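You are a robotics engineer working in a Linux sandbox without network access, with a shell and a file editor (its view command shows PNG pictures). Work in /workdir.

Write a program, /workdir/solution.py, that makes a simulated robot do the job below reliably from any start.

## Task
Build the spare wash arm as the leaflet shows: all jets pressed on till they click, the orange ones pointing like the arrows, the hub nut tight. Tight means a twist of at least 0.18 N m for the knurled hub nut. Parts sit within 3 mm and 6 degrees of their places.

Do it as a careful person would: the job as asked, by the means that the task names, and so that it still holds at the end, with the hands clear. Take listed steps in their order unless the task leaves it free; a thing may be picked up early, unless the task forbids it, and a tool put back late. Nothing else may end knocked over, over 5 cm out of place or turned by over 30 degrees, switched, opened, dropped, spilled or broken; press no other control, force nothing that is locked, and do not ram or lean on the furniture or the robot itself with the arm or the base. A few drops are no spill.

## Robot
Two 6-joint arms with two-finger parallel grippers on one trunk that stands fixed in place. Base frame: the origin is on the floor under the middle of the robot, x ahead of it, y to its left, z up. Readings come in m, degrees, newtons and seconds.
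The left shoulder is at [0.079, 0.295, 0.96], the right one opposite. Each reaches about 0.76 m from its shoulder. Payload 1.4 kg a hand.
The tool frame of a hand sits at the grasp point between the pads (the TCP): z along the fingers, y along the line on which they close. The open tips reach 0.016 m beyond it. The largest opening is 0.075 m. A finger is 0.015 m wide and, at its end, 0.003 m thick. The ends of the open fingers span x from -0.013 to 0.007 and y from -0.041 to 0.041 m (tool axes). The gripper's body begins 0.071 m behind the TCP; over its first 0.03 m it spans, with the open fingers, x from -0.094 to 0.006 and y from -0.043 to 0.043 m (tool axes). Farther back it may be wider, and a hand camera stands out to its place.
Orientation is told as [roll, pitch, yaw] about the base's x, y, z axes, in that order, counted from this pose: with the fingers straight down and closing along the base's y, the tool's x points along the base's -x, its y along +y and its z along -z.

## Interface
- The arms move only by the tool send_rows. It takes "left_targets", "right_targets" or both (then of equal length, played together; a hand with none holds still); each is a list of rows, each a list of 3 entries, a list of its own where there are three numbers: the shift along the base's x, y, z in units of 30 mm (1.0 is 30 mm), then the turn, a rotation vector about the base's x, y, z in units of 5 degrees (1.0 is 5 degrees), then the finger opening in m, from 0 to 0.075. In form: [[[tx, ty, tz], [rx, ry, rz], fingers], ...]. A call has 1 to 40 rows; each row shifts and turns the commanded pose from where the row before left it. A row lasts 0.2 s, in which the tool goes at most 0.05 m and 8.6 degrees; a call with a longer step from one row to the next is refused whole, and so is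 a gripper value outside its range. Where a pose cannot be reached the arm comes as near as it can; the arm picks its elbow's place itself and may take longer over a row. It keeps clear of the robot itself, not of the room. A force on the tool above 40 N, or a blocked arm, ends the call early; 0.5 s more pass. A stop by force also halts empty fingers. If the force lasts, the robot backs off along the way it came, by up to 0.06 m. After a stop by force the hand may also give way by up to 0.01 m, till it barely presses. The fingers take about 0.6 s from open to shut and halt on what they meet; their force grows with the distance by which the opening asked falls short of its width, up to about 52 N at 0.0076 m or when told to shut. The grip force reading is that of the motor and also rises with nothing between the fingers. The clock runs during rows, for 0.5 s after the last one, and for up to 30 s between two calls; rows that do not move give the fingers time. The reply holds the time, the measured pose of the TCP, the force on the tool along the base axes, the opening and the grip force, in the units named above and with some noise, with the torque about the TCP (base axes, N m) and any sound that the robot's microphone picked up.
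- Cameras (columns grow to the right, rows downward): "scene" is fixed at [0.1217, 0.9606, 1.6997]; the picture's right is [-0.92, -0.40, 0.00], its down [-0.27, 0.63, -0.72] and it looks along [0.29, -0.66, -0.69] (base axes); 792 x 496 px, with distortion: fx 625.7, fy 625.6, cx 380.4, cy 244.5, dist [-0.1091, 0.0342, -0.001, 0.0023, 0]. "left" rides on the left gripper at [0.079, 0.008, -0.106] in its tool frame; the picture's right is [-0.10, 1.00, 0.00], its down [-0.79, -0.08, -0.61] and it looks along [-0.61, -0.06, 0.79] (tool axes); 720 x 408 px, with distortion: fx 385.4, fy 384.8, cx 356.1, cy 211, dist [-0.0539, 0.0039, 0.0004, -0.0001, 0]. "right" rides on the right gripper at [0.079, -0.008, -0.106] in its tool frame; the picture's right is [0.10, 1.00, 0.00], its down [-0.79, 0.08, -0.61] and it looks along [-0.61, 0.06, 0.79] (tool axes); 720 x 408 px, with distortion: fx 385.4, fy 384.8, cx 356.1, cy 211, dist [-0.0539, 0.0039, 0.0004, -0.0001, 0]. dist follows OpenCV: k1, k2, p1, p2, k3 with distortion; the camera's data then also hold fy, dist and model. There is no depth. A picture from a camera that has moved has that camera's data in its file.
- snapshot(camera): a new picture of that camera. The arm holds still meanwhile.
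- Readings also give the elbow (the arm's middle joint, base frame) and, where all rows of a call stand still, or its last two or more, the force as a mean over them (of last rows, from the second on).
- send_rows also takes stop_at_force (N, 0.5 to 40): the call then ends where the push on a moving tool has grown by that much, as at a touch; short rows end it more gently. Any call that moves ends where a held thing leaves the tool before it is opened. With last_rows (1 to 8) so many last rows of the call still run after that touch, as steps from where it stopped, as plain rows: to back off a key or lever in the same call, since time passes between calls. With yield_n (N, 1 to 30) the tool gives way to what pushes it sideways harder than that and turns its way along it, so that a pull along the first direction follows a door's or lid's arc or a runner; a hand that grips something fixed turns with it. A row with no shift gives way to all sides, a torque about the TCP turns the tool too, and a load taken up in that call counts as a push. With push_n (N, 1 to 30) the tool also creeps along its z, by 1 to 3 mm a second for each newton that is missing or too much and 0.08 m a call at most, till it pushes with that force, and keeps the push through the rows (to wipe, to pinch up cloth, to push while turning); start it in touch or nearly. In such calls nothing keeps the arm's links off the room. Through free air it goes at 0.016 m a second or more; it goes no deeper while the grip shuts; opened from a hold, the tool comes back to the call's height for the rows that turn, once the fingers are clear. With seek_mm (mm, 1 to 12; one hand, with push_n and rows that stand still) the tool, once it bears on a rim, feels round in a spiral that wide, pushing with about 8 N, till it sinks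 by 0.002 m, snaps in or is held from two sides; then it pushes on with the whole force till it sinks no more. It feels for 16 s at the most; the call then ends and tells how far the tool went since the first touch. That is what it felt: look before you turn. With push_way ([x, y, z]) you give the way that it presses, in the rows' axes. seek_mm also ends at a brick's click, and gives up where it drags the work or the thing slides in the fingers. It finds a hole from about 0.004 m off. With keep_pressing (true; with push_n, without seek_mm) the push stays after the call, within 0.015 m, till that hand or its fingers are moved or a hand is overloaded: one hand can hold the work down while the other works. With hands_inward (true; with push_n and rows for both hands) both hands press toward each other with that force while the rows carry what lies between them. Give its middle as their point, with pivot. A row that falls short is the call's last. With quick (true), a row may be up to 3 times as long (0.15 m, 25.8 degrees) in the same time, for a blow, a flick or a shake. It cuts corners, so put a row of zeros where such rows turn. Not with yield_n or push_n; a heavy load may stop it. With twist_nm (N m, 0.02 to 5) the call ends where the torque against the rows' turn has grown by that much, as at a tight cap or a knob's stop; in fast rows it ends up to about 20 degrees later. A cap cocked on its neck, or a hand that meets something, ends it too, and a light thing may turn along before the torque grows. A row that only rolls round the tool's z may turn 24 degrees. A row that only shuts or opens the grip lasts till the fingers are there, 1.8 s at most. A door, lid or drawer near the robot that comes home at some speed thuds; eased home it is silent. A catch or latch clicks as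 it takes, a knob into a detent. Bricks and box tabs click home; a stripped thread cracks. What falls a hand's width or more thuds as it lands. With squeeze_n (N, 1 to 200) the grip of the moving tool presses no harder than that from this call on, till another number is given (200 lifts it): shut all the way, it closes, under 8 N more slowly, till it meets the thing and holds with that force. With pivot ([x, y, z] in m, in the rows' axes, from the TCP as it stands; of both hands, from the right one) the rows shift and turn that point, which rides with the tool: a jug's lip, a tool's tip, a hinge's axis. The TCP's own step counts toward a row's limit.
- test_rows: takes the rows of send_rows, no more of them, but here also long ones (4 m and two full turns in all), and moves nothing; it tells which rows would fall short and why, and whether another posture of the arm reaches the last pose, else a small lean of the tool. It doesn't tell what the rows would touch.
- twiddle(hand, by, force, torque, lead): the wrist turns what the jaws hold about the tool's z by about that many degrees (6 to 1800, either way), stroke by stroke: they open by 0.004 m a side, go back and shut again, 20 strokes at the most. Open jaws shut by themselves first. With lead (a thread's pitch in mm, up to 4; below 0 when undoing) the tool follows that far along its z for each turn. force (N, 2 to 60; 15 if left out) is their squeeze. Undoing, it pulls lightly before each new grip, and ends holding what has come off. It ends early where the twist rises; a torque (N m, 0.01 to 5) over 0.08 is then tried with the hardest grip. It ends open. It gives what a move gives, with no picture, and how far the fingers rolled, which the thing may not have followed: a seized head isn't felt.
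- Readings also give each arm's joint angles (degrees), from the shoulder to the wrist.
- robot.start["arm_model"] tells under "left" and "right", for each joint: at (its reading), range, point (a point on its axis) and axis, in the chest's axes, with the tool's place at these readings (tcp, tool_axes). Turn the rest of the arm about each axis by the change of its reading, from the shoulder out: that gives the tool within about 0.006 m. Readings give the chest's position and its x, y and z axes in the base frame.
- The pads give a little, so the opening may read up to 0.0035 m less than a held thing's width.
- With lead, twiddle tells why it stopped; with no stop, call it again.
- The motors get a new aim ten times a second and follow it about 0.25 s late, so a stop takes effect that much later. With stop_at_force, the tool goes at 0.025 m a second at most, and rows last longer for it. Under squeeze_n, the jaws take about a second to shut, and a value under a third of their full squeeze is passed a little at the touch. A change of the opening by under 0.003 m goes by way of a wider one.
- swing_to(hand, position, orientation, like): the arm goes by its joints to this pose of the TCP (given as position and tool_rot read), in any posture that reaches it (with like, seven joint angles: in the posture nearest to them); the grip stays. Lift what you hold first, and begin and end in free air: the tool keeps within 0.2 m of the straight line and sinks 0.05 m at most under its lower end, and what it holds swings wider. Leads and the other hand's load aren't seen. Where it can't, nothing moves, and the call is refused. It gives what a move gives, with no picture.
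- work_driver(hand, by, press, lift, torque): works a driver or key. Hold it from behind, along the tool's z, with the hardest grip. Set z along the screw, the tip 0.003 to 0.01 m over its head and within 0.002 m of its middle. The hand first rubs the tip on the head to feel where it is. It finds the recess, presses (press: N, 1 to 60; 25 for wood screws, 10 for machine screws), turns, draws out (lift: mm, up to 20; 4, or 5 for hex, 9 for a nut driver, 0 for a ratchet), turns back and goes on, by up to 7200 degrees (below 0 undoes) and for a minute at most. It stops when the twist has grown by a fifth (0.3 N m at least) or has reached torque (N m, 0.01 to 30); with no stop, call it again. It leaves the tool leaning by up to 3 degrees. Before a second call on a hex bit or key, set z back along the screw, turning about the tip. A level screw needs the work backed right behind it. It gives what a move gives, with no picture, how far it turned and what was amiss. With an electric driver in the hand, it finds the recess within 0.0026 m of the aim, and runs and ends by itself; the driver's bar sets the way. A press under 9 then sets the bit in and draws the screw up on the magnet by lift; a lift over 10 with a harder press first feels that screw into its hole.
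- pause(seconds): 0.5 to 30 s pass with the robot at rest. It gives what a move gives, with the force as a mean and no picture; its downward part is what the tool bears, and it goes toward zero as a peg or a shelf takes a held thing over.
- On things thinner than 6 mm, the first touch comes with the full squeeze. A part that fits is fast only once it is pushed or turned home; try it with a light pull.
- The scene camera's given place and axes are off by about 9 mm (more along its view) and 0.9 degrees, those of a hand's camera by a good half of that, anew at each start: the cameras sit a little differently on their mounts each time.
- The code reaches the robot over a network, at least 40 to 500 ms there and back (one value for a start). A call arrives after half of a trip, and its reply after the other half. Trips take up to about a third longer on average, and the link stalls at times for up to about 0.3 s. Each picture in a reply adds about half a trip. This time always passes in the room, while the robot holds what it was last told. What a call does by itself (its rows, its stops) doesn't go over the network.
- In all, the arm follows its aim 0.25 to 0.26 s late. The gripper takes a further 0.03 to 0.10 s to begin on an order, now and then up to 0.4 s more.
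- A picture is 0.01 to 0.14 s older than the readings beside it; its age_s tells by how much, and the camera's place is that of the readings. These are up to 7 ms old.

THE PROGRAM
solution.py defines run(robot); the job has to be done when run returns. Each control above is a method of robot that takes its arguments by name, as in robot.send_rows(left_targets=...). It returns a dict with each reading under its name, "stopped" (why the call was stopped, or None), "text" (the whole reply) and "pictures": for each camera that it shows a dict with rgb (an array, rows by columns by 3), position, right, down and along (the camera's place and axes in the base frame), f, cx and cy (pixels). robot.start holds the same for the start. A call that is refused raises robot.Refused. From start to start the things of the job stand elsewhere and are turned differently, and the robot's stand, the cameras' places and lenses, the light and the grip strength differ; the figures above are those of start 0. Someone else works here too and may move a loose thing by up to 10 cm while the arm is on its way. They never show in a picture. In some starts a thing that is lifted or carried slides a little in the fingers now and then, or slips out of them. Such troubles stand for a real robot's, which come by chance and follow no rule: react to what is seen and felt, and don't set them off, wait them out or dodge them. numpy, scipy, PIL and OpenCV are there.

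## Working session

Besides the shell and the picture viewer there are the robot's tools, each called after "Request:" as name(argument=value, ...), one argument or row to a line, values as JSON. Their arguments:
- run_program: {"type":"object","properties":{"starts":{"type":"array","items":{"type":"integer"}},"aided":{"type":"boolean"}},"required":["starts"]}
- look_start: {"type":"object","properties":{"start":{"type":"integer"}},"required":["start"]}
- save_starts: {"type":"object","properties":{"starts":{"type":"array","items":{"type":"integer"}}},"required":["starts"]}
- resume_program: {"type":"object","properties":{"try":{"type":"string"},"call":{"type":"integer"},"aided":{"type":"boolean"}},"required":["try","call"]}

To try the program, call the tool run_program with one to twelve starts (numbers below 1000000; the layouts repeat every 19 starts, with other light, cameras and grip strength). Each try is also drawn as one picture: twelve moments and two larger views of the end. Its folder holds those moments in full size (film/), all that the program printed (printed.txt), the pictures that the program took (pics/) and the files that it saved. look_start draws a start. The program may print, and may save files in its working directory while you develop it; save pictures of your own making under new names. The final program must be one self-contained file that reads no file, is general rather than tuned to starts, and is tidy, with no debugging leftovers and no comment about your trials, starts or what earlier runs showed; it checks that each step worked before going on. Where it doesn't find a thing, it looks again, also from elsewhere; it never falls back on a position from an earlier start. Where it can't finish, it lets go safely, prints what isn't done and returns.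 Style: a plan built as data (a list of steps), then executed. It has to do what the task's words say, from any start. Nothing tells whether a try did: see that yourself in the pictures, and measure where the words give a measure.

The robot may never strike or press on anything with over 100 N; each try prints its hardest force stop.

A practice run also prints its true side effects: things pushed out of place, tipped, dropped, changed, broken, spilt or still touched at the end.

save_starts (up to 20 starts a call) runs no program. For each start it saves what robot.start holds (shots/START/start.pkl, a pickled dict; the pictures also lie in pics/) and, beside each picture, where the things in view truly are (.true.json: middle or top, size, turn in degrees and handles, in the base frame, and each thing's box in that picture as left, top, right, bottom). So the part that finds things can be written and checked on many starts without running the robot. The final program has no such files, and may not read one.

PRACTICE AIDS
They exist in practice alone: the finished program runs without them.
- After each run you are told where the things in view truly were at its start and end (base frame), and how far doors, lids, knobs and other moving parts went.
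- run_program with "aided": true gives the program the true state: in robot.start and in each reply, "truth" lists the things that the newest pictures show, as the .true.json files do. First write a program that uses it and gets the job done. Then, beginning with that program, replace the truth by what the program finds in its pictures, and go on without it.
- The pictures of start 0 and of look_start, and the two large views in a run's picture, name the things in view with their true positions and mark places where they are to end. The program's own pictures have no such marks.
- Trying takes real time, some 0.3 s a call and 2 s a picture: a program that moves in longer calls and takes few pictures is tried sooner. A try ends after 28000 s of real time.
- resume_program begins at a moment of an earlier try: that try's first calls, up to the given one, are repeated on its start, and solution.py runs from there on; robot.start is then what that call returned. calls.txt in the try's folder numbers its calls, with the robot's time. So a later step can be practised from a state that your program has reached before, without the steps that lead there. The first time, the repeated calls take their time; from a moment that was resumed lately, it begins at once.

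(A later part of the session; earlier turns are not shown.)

View /tmp/m0.png

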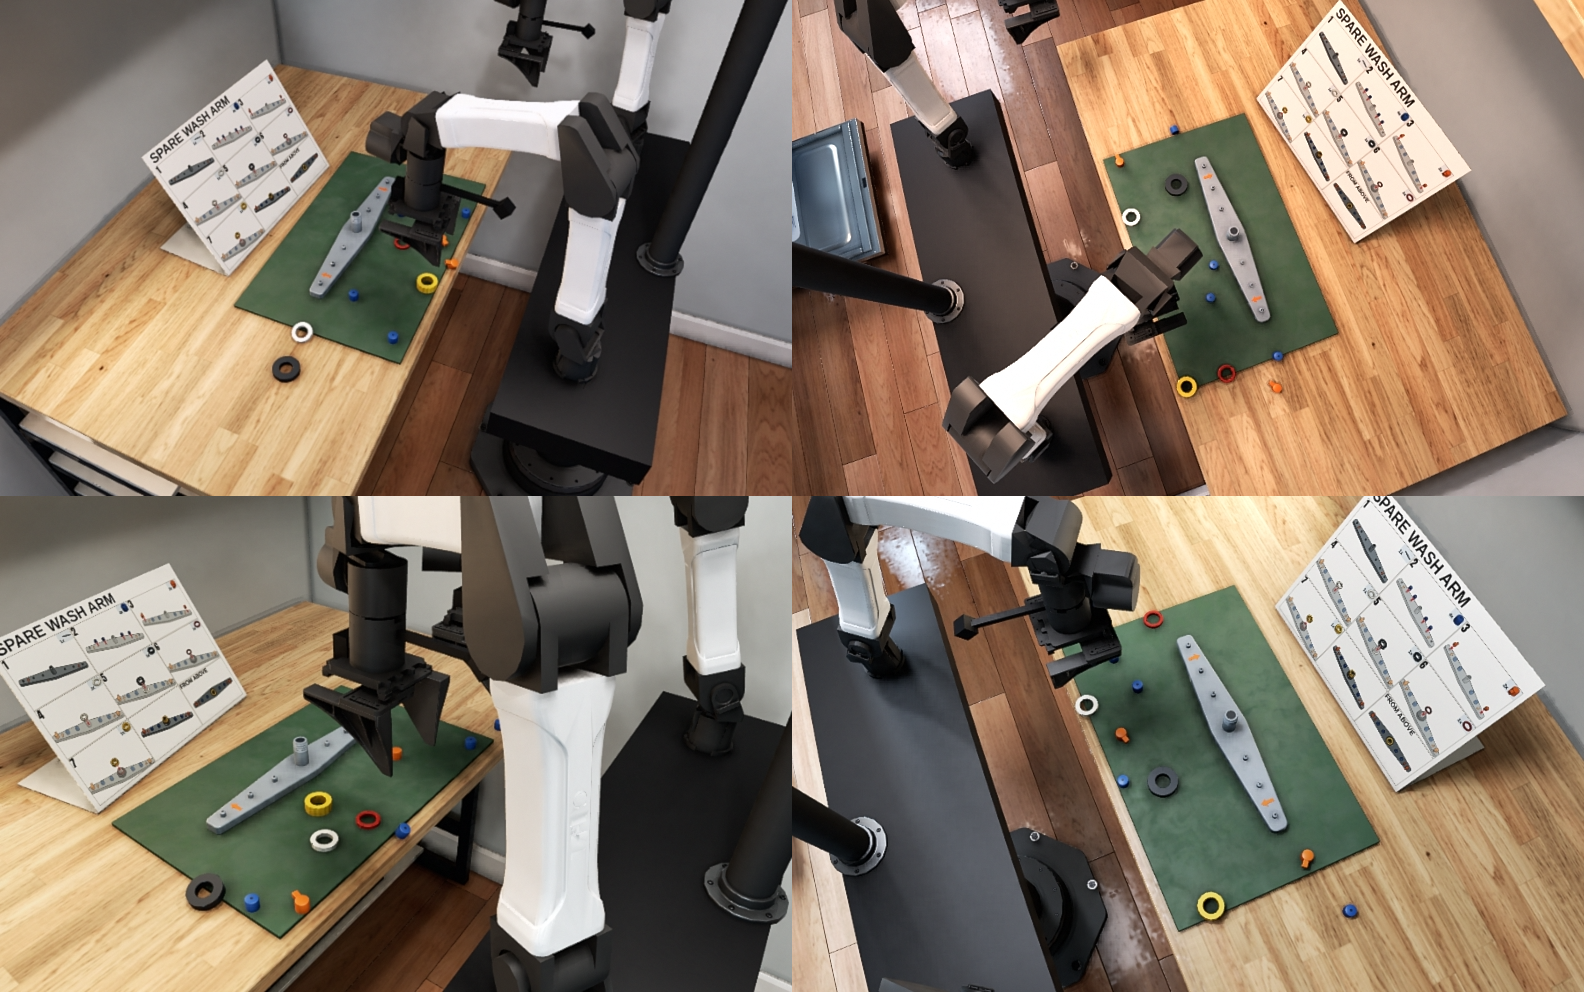

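View /tmp/m1.png

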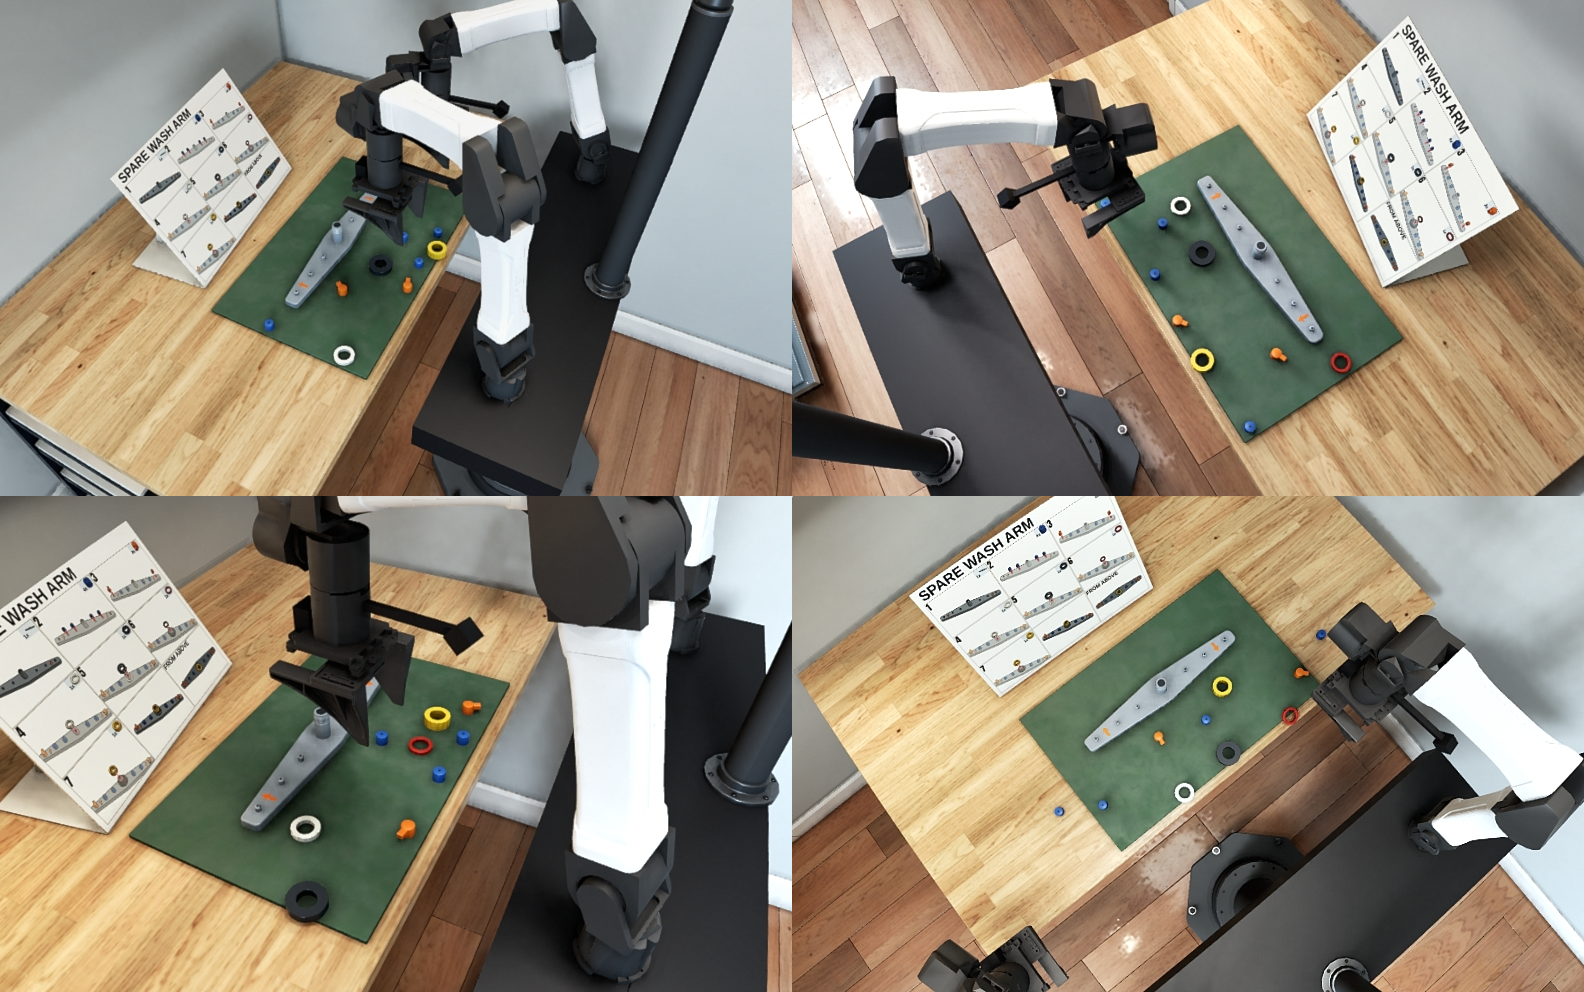

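View /tmp/m2.png

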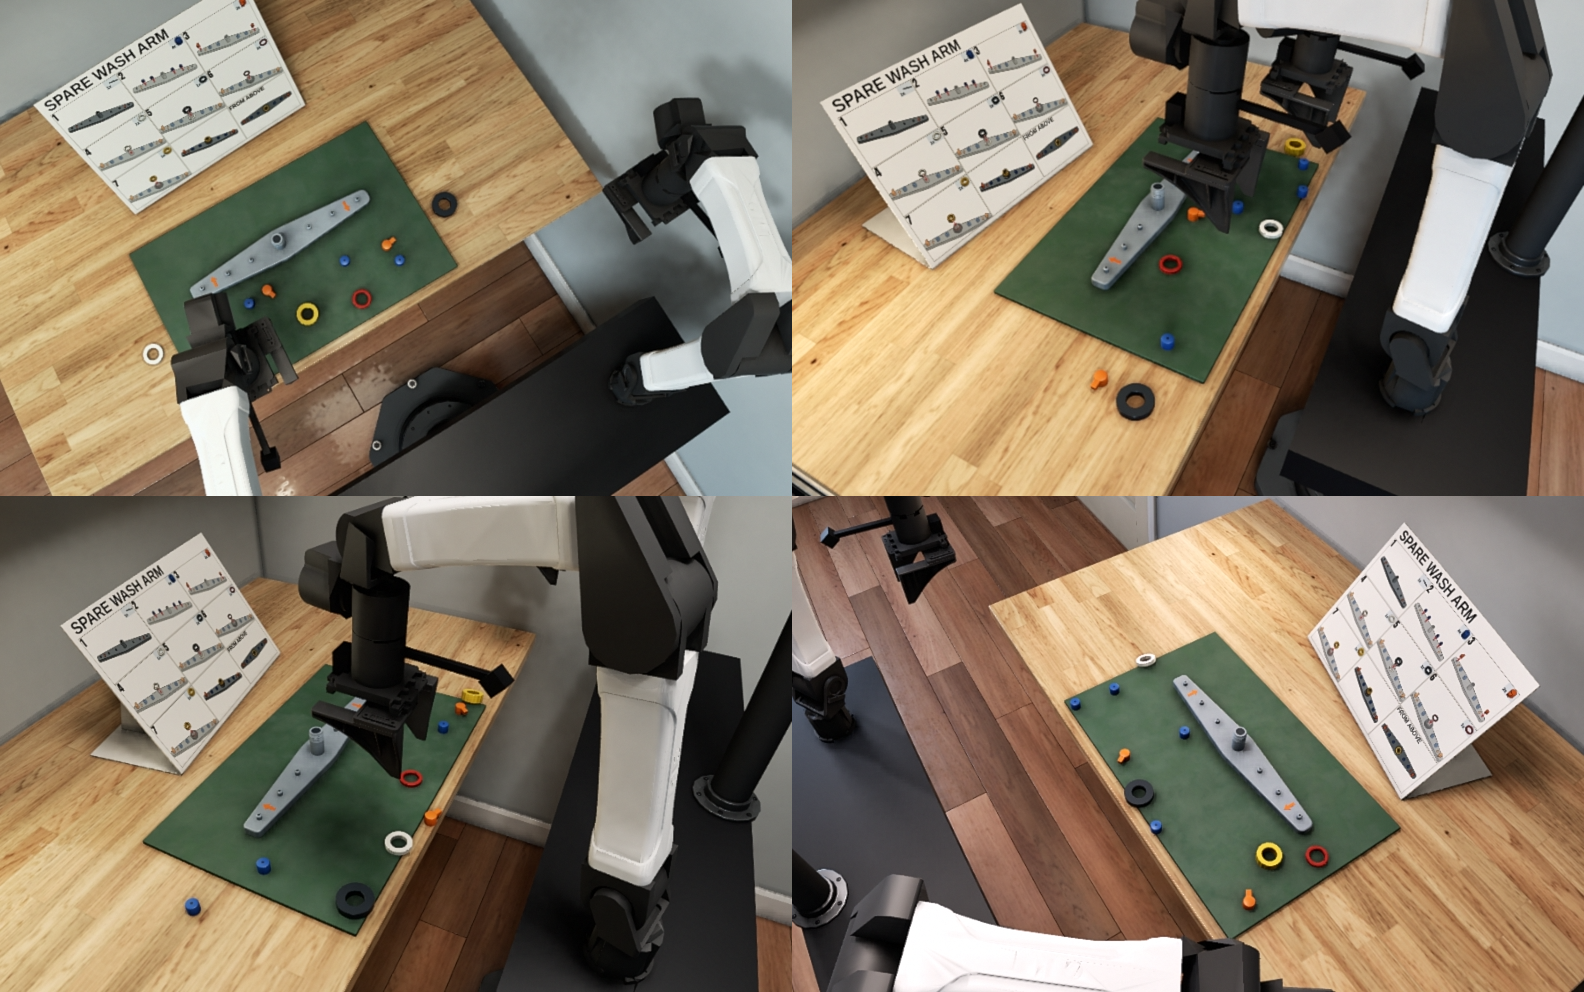

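View /tmp/m3.png

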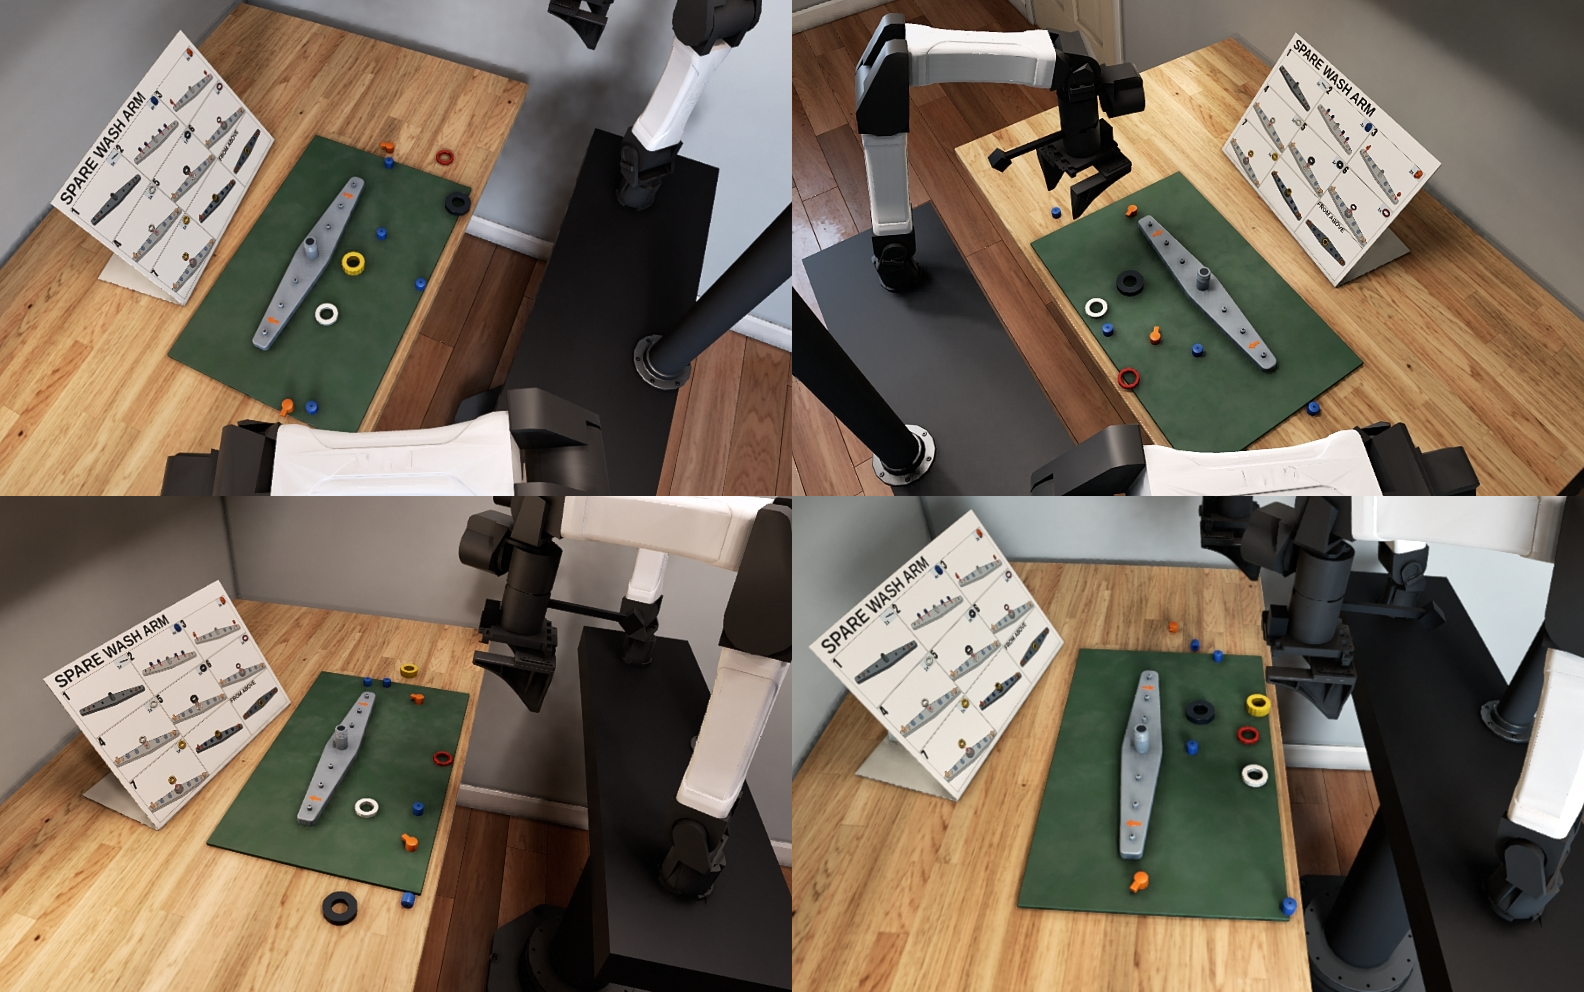

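View /tmp/m4.png

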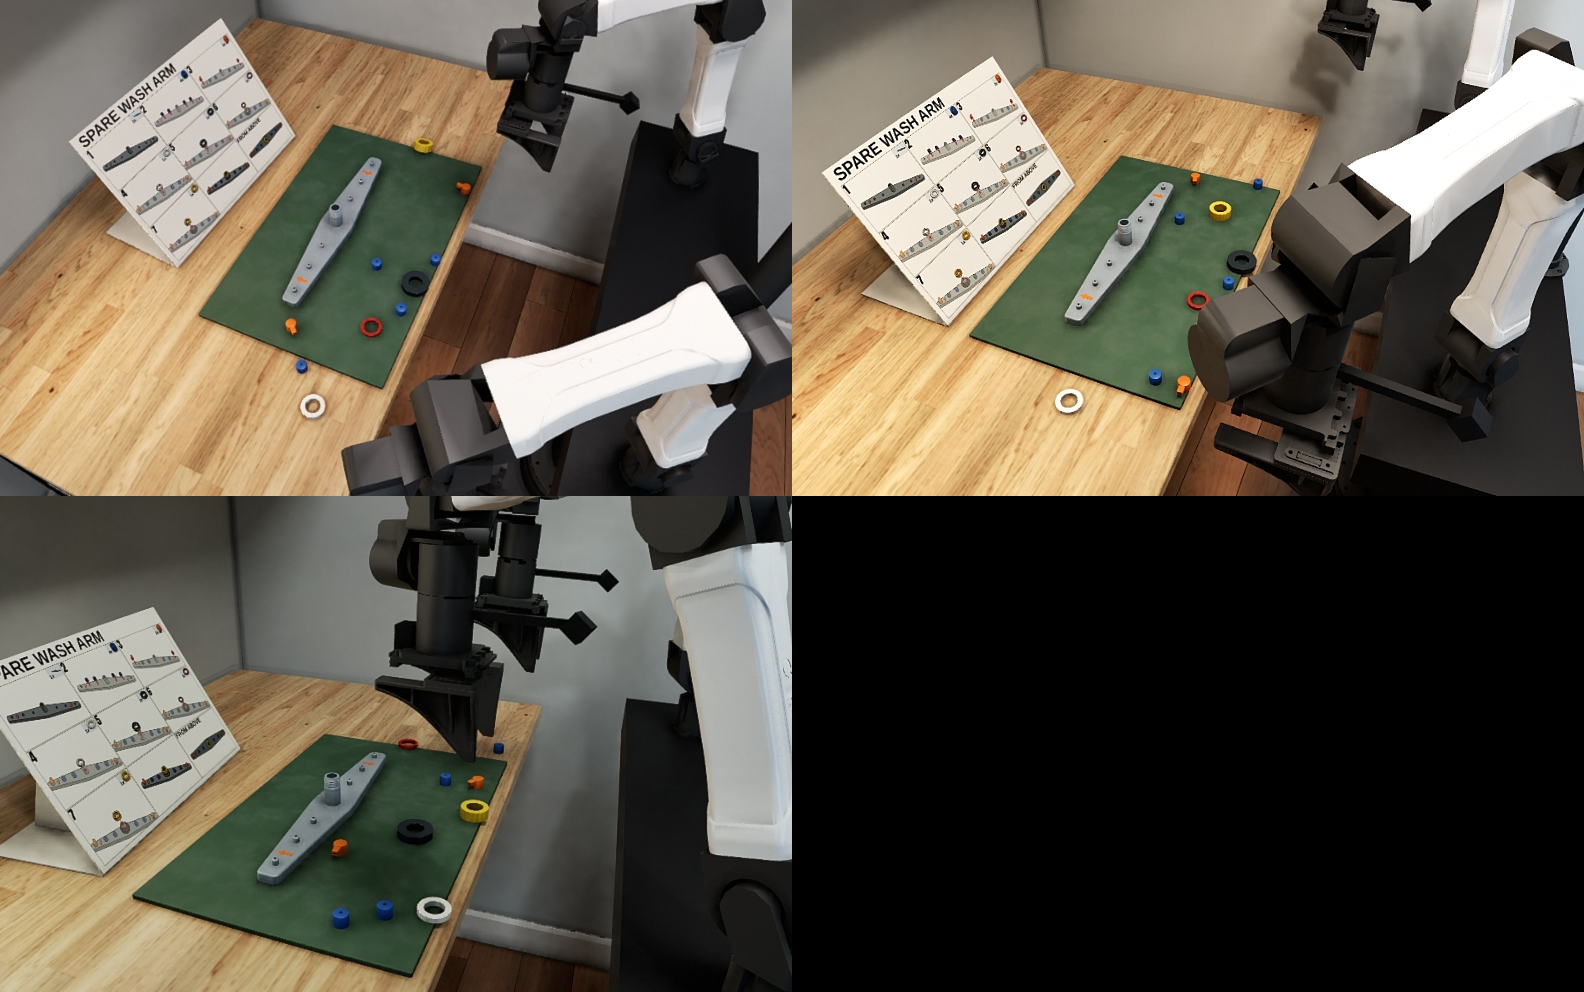

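```bash
mkdir -p /workdir/dev; cd /workdir; cat > dev/geo.py <<'E'
import numpy as np, cv2, json, pickle
def cam(p):
    R=np.array([p['right'],p['down'],p['along']],float)
    K=np.array([[p['f'],0,p['cx']],[0,p['fy'],p['cy']],[0,0,1]])
    return np.array(p['position']),R,K,np.array(p['dist'])
def back(p,uv,z):
    t,R,K,d=cam(p)
    n=cv2.undistortPoints(np.array(uv,float).reshape(-1,1,2),K,d).reshape(-1,2)
    r=np.c_[n,np.ones(len(n))]@R
    return t+r*((z-t[2])/r[:,2])[:,None]
E
python3 -c "
import sys; sys.path.insert(0,'dev')
from geo import *
p=json.load(open('shots/0/pics/000_scene.json'))
print(back(p,[(225,275),(330,168),(162,246),(235,306),(402,362),(352,152)],0.74))
for z in (0.9,0.95,1.0,1.05): print(back(p,[(143,157),(267,60)],z))
"
cat > solution.py <<'E'
import numpy as np, os
from scipy.spatial.transform import Rotation as Rot
R0=np.diag([-1.,1,-1])
def rpy(a): return Rot.from_euler('xyz',a,degrees=True).as_matrix()@R0
def run(robot):
    print(os.getcwd(), os.listdir('.'), os.path.exists('/workdir/dev'))
    last=[robot.start]
    cmd={h:[np.array(robot.start[h+'_position']),rpy(robot.start[h+'_tool_rot'])] for h in('left','right')}
    def go(h,p,a,g=0.075,step=0.03):
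        p=np.array(p,float);R=rpy(a)
        d=p-cmd[h][0]; w=Rot.from_matrix(R@cmd[h][1].T).as_rotvec(degrees=True)
        n=int(max(1,np.ceil(np.linalg.norm(d)/step),np.ceil(np.linalg.norm(w)/7)))
        rows=[[list(d/n/0.03),list(w/n/5),g]]*n
        r=robot.send_rows(**{h+'_targets':rows})
        cmd[h]=[p,R]
        print('go',h,p,a,'->',r[h+'_position'],r[h+'_tool_rot'],r[h+'_ft_force'],r[h+'_joint angles'],r['time_s'],r['stopped'],list(r['pictures']))
        return r
    r=go('left',[0.35,0.2,0.97],[0,0,0])
    print(r['text'])
    for i in range(3): r=go('left',[0.35,0.2,0.97],[0,0,0])
    go('left',[0.45,0.05,0.97],[0,-20,0]); robot.snapshot(camera='left')
    go('left',[0.60,0.05,0.98],[0,-40,0]); r=robot.snapshot(camera='left')
    print(r['text'])
    for y in (0.17,0.05,-0.07):
        go('left',[0.72,y,1.00],[0,-45,0]); robot.snapshot(camera='left')
    for y in (-0.07,0.05,0.17):
        go('left',[0.70,y,0.93],[0,-40,0]); robot.snapshot(camera='left')
    go('left',[0.565,0.22,0.88],[0,0,0]); robot.snapshot(camera='left')
    go('left',[0.565,0.22,0.81],[0,0,0]); robot.snapshot(camera='left')
    go('left',[0.565,0.22,0.81],[0,0,0],0.019); robot.snapshot(camera='left')
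    go('left',[0.565,0.22,0.86],[0,0,0],0.0); robot.snapshot(camera='left')
    go('left',[0.565,0.05,0.86],[0,0,0]); robot.snapshot(camera='left')
    go('left',[0.40,0.05,0.80],[0,0,0]); robot.snapshot(camera='left')
    go('left',[0.40,0.05,0.9],[0,0,0]); robot.snapshot(camera='left')
E
```

```text
[[ 0.78876076  0.25505763  0.74      ]
 [ 0.75330557 -0.17226129  0.74      ]
 [ 0.97149556  0.23702076  0.74      ]
 [ 0.72118682  0.32032715  0.74      ]
 [ 0.35908278  0.31201391  0.74      ]
 [ 0.73175914 -0.25818217  0.74      ]]
[[ 1.05141648  0.14243066  0.9       ]
 [ 1.03106241 -0.35656022  0.9       ]]
[[ 0.9932874   0.19358543  0.95      ]
 [ 0.97420594 -0.27420683  0.95      ]]
[[ 0.93515832  0.24474019  1.        ]
 [ 0.91734947 -0.19185343  1.        ]]
[[ 0.87702924  0.29589496  1.05      ]
 [ 0.860493   -0.10950003  1.05      ]]
```

Request:
run_program(
  starts=[0],
  aided=true,
)

```text
start 0: the program ran to its end; ended at 25 s after 34 calls; force stops 0; side effects: none; picture: runs/002_start0/film.png
truly, at the start (base frame, m): drive jet middle [0.38, 0.007, 0.756], turned -131.0 degrees; slip ring middle [0.548, 0.339, 0.75], turned 109.0 degrees; bearing collar middle [0.537, 0.422, 0.746], turned 105.0 degrees; hub seal middle [0.46, 0.04, 0.752], turned -99.0 degrees; round jet middle [0.494, 0.22, 0.756], turned 46.0 degrees; round jet middle [0.382, 0.287, 0.756], turned 94.0 degrees; round jet middle [0.498, -0.049, 0.756], turned 63.0 degrees; round jet middle [0.362, -0.101, 0.756], turned 6.0 degrees; drive jet middle [0.344, 0.061, 0.754], turned 113.0 degrees; knurled hub nut middle [0.37, 0.134, 0.756], turned -5.0 degrees; green work board middle [0.53, 0.05, 0.744], turned -90.0 degrees; spare wash arm middle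 [0.565, 0.05, 0.778], turned -90.0 degrees
truly, at the end (base frame, m): drive jet middle [0.38, 0.007, 0.756], turned -131.0 degrees; slip ring middle [0.548, 0.339, 0.75], turned 109.0 degrees; bearing collar middle [0.537, 0.422, 0.746], turned 105.0 degrees; hub seal middle [0.46, 0.04, 0.752], turned -99.0 degrees; round jet middle [0.494, 0.22, 0.756], turned 46.0 degrees; round jet middle [0.382, 0.287, 0.756], turned 94.0 degrees; round jet middle [0.498, -0.049, 0.756], turned 63.0 degrees; round jet middle [0.362, -0.101, 0.756], turned 6.0 degrees; drive jet middle [0.344, 0.061, 0.754], turned 113.0 degrees; knurled hub nut middle [0.37, 0.134, 0.756], turned -5.0 degrees; green work board middle [0.53, 0.05, 0.744], turned -90.0 degrees; spare wash arm middle [0.565, 0.05, 0.778], turned -90.0 degrees
 left [0.35 0.2  0.97] [0, 0, 0] -> [0.3485, 0.2011, 0.9698] [-0.4, -0.2, -0.2] [-1.5, -0.4, -1.1] [16.4, 16.2, 0.0, 88.3, 75.2, 89.6, 16.2] 3.4 None []
go left [0.45 0.05 0.97] [0, -20, 0] -> [0.4465, 0.0541, 0.9718] [-0.1, -19.2, -0.3] [-2.6, 2.3, -1.9] [33.3, 36.6, 0.0, 57.6, 69.5, 100.2, 31.5] 5.4 None []
go left [0.6  0.05 0.98] [0, -40, 0] -> [0.5856, 0.0457, 0.9984] [-2.4, -40.4, 1.3] [-0.9, 0.3, -0.1] [28.9, 60.2, 0.0, 14.8, 67.6, 106.9, 23.6] 7.2 None []
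taken
go left [0.72 0.17 1.  ] [0, -45, 0] -> [0.5982, 0.0623, 0.9865] [-1.3, -40.0, 0.9] [-1.1, -0.1, -0.5] [26.8, 61.0, 0.0, 16.1, 65.8, 106.2, 21.8] 8.1 None []
go left [0.72 0.05 1.  ] [0, -45, 0] -> [0.5946, 0.0614, 0.9826] [-0.6, -39.1, 0.3] [-1.5, 1.3, 0.1] [27.1, 61.2, 0.0, 16.1, 66.6, 106.3, 21.8] 9.2 None []
go left [ 0.72 -0.07  1.  ] [0, -45, 0] -> [0.5934, 0.0618, 0.9735] [0.1, -38.0, -0.2] [0.1, 1.2, -0.6] [27.1, 63.5, 0.0, 13.3, 68.4, 106.3, 21.8] 10.0 None []
go left [ 0.7  -0.07  0.93] [0, -40, 0] -> [0.5741, 0.0647, 0.9078] [0.4, -33.7, -0.3] [1.8, -0.6, 0.1] [27.2, 51.3, 0.0, 50.5, 47.7, 104.9, 23.0] 11.3 None []
go left [0.7  0.05 0.93] [0, -40, 0] -> [0.5732, 0.1799, 0.9025] [0.0, -33.1, 0.2] [3.1, 0.0, -0.4] [14.7, 38.9, 0.0, 73.3, 35.6, 98.0, 12.6] 12.9 None []
go left [0.7  0.17 0.93] [0, -40, 0] -> [0.5747, 0.2991, 0.9025] [-0.3, -33.0, 0.5] [2.3, 0.1, 0.0] [0.1, 35.4, 0.0, 79.1, 32.4, 90.0, 0.4] 14.6 None []
go left [0.565 0.22  0.88 ] [0, 0, 0] -> [0.4394, 0.3461, 0.8629] [-0.5, 5.6, 0.4] [-2.9, -0.5, -0.3] [-6.2, 43.8, 0.0, 72.0, 69.8, 90.1, -5.8] 16.4 None []
go left [0.565 0.22  0.81 ] [0, 0, 0] -> [0.4423, 0.3468, 0.796] [-0.5, 5.4, 0.4] [-0.1, -0.3, 0.2] [-6.3, 49.3, 0.0, 78.0, 58.1, 90.1, -5.9] 17.7 None []
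go left [0.565 0.22  0.81 ] [0, 0, 0] -> [0.442, 0.3472, 0.7958] [-0.5, 5.5, 0.1] [-1.0, 0.1, -1.2] [-6.3, 49.4, 0.0, 78.0, 58.1, 90.1, -6.2] 18.9 None []
go left [0.565 0.22  0.86 ] [0, 0, 0] -> [0.4371, 0.3465, 0.8329] [-0.7, 7.1, 0.1] [-1.4, -0.7, -0.4] [-6.3, 46.7, 0.0, 74.3, 66.0, 90.1, -6.1] 20.0 None []
go left [0.565 0.05  0.86 ] [0, 0, 0] -> [0.4402, 0.1832, 0.8413] [0.0, 5.5, -0.2] [-3.6, 0.2, -0.6] [14.9, 48.3, 0.0, 69.0, 68.0, 88.6, 14.6] 21.8 None []
go left [0.4  0.05 0.8 ] [0, 0, 0] -> [0.2766, 0.1837, 0.777] [0.4, 6.4, 0.0] [1.6, 0.3, -0.2] [22.9, 26.7, 0.0, 124.2, 35.1, 87.9, 22.7] 23.7 None []
go left [0.4  0.05 0.9 ] [0, 0, 0] -> [0.2729, 0.1846, 0.8741] [0.5, 6.6, 0.0] [0.0, -0.9, -1.5] [22.9, 13.2, 0.0, 116.3, 56.8, 87.9, 22.8] 25.1 None []
```

```bash
cd /workdir; ls runs/002_start0 runs/002_start0/*/; head -40 runs/002_start0/printed.txt; cat runs/002_start0/calls.txt | cut -c1-250 | head -20
```

```text
runs/002_start0:
calls.txt
film
film.png
pics
printed.txt
solution.py

runs/002_start0/film/:
00_0s.png
01_0s.png
02_5s.png
03_5s.png
04_11s.png
05_11s.png
06_16s.png
07_16s.png
08_22s.png
09_22s.png
10_25s.png
11_25s.png

runs/002_start0/pics/:
000_left.json
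000_left.png
000_right.json
000_right.png
000_scene.json
000_scene.png
007_left.json
007_left.png
009_left.json
009_left.png
011_left.json
011_left.png
013_left.json
013_left.png
015_left.json
015_left.png
018_left.json
018_left.png
020_left.json
020_left.png
022_left.json
022_left.png
025_left.json
025_left.png
027_left.json
027_left.png
029_left.json
029_left.png
031_left.json
031_left.png
034_left.json
034_left.png
036_left.json
036_left.png
038_left.json
038_left.png
/workdir/runs/002_start0 ['.link', 'solution.py', 'printed.txt', 'pics'] True
go left [0.35 0.2  0.97] [0, 0, 0] -> [0.3483, 0.2013, 0.9698] [-0.4, -0.1, -0.2] [-2.6, 0.5, -0.8] [16.4, 16.2, 0.0, 88.3, 75.3, 89.6, 16.2] 1.0 None []
time_s: 1.0
left_position: [0.3483, 0.2013, 0.9698]
left_tool_rot: [-0.4, -0.1, -0.2]
left_ft_force: [-2.6, 0.5, -0.8]
left_wrist_torque: [0.02, 0.02, -0.03]
left_grip_width: 0.0752
left_finger_force: 0.0
left_joint angles: [16.4, 16.2, 0.0, 88.3, 75.3, 89.6, 16.2]
left_elbow: [0.1474, 0.2736, 1.214]
right_position: [0.2941, -0.4092, 0.9655]
right_tool_rot: [-0.8, 0.6, -0.3]
right_ft_force: [0.4, 0.9, 0.4]
right_wrist_torque: [0.01, -0.03, 0.0]
right_grip_width: 0.0747
right_finger_force: 0.0
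right_joint angles: [-20.9, 6.2, 0.0, 101.5, 72.6, 91.0, -20.6]
right_elbow: [0.1029, -0.3179, 1.2173]
left joints allow a turn about the tool's z of: [140.0, -100.0]
chest position: [0.0002, 0.0001, 0.96]
chest axes: [[1.0, 0.0, 0.0], [0.0, 1.0, 0.0], [0.0, 0.0, 1.0]]
go left [0.35 0.2  0.97] [0, 0, 0] -> [0.3484, 0.2012, 0.9698] [-0.4, -0.1, -0.2] [-2.2, 0.7, 0.2] [16.4, 16.2, 0.0, 88.3, 75.2, 89.6, 16.2] 1.8 None []
go left [0.35 0.2  0.97] [0, 0, 0] -> [0.3484, 0.2011, 0.9698] [-0.4, -0.1, -0.2] [-0.5, -0.2, -1.2] [16.4, 16.2, 0.0, 88.3, 75.2, 89.6, 16.2] 2.7 None []
go left [0.35 0.2  0.97] [0, 0, 0] -> [0.3485, 0.2011, 0.9698] [-0.4, -0.2, -0.2] [-1.5, -0.4, -1.1] [16.4, 16.2, 0.0, 88.3, 75.2, 89.6, 16.2] 3.4 None []
go left [0.45 0.05 0.97] [0, -20, 0] -> [0.4465, 0.0541, 0.9718] [-0.1, -19.2, -0.3] [-2.6, 2.3, -1.9] [33.3, 36.6, 0.0, 57.6, 69.5, 100.2, 31.5] 5.4 None []
go left [0.6  0.05 0.98] [0, -40, 0] -> [0.5856, 0.0457, 0.9984] [-2.4, -40.4, 1.3] [-0.9, 0.3, -0.1] [28.9, 60.2, 0.0, 14.8, 67.6, 106.9, 23.6] 7.2 None []
taken
go left [0.72 0.17 1.  ] [0, -45, 0] -> [0.5982, 0.0623, 0.9865] [-1.3, -40.0, 0.9] [-1.1, -0.1, -0.5] [26.8, 61.0, 0.0, 16.1, 65.8, 106.2, 21.8] 8.1 None []
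go left [0.72 0.05 1.  ] [0, -45, 0] -> [0.5946, 0.0614, 0.9826] [-0.6, -39.1, 0.3] [-1.5, 1.3, 0.1] [27.1, 61.2, 0.0, 16.1, 66.6, 106.3, 21.8] 9.2 None []
go left [ 0.72 -0.07  1.  ] [0, -45, 0] -> [0.5934, 0.0618, 0.9735] [0.1, -38.0, -0.2] [0.1, 1.2, -0.6] [27.1, 63.5, 0.0, 13.3, 68.4, 106.3, 21.8] 10.0 None []
go left [ 0.7  -0.07  0.93] [0, -40, 0] -> [0.5741, 0.0647, 0.9078] [0.4, -33.7, -0.3] [1.8, -0.6, 0.1] [27.2, 51.3, 0.0, 50.5, 47.7, 104.9, 23.0] 11.3 None []
go left [0.7  0.05 0.93] [0, -40, 0] -> [0.5732, 0.1799, 0.9025] [0.0, -33.1, 0.2] [3.1, 0.0, -0.4] [14.7, 38.9, 0.0, 73.3, 35.6, 98.0, 12.6] 12.9 None []
go left [0.7  0.17 0.93] [0, -40, 0] -> [0.5747, 0.2991, 0.9025] [-0.3, -33.0, 0.5] [2.3, 0.1, 0.0] [0.1, 35.4, 0.0, 79.1, 32.4, 90.0, 0.4] 14.6 None []
go left [0.565 0.22  0.88 ] [0, 0, 0] -> [0.4394, 0.3461, 0.8629] [-0.5, 5.6, 0.4] [-2.9, -0.5, -0.3] [-6.2, 43.8, 0.0, 72.0, 69.8, 90.1, -5.8] 16.4 None []
go left [0.565 0.22  0.81 ] [0, 0, 0] -> [0.4423, 0.3468, 0.796] [-0.5, 5.4, 0.4] [-0.1, -0.3, 0.2] [-6.3, 49.3, 0.0, 78.0, 58.1, 90.1, -5.9] 17.7 None []
go left [0.565 0.22  0.81 ] [0, 0, 0] -> [0.442, 0.3472, 0.7958] [-0.5, 5.5, 0.1] [-1.0, 0.1, -1.2] [-6.3, 49.4, 0.0, 78.0, 58.1, 90.1, -6.2] 18.9 None []
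go left [0.565 0.22  0.86 ] [0, 0, 0] -> [0.4371, 0.3465, 0.8329] [-0.7, 7.1, 0.1] [-1.4, -0.7, -0.4] [-6.3, 46.7, 0.0, 74.3, 66.0, 90.1, -6.1] 20.0 None []
go left [0.565 0.05  0.86 ] [0, 0, 0] -> [0.4402, 0.1832, 0.8413] [0.0, 5.5, -0.2] [-3.6, 0.2, -0.6] [14.9, 48.3, 0.0, 69.0, 68.0, 88.6, 14.6] 21.8 None []
go left [0.4  0.05 0.8 ] [0, 0, 0] -> [0.2766, 0.1837, 0.777] [0.4, 6.4, 0.0] [1.6, 0.3, -0.2] [22.9, 26.7, 0.0, 124.2, 35.1, 87.9, 22.7] 23.7 None []
1 1.0 s send_rows
2 1.8 s send_rows
3 2.7 s send_rows
4 3.4 s send_rows
5 5.4 s send_rows
6 5.5 s snapshot
7 7.2 s send_rows
8 7.3 s snapshot
9 8.1 s send_rows
10 8.2 s snapshot
11 9.2 s send_rows
12 9.2 s snapshot
13 10.0 s send_rows
14 10.1 s snapshot
15 11.3 s send_rows
16 11.3 s snapshot
17 12.9 s send_rows
18 13.0 s snapshot
19 14.6 s send_rows
20 14.6 s snapshot
```

View /workdir/runs/002_start0/film.png

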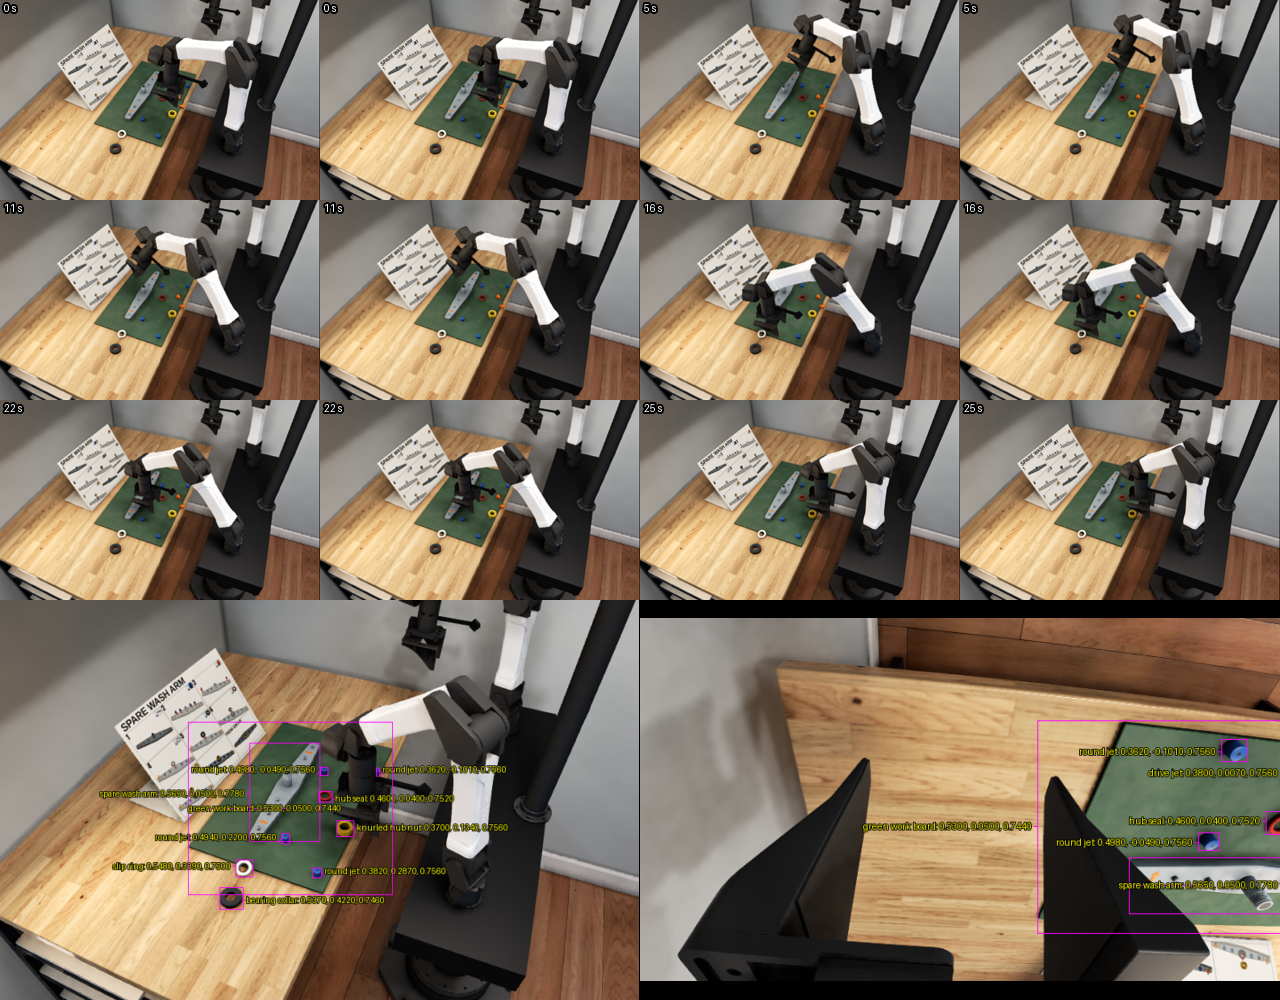

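```bash
cd /workdir/runs/002_start0/pics; python3 -c "
import cv2,numpy as np
ims=[cv2.imread(f'{n}_left.png')[::-1,::-1] for n in ('009','015','018','020')]
cv2.imwrite('/tmp/a.png',np.vstack([np.hstack(ims[:2]),np.hstack(ims[2:])]))
ims=[cv2.imread(f'{n}_left.png') for n in ('025','027','029','031','034','038')]
cv2.imwrite('/tmp/b.png',np.vstack([np.hstack(ims[:2]),np.hstack(ims[2:4]),np.hstack(ims[4:])]))
"
```

```text
(no output)
```

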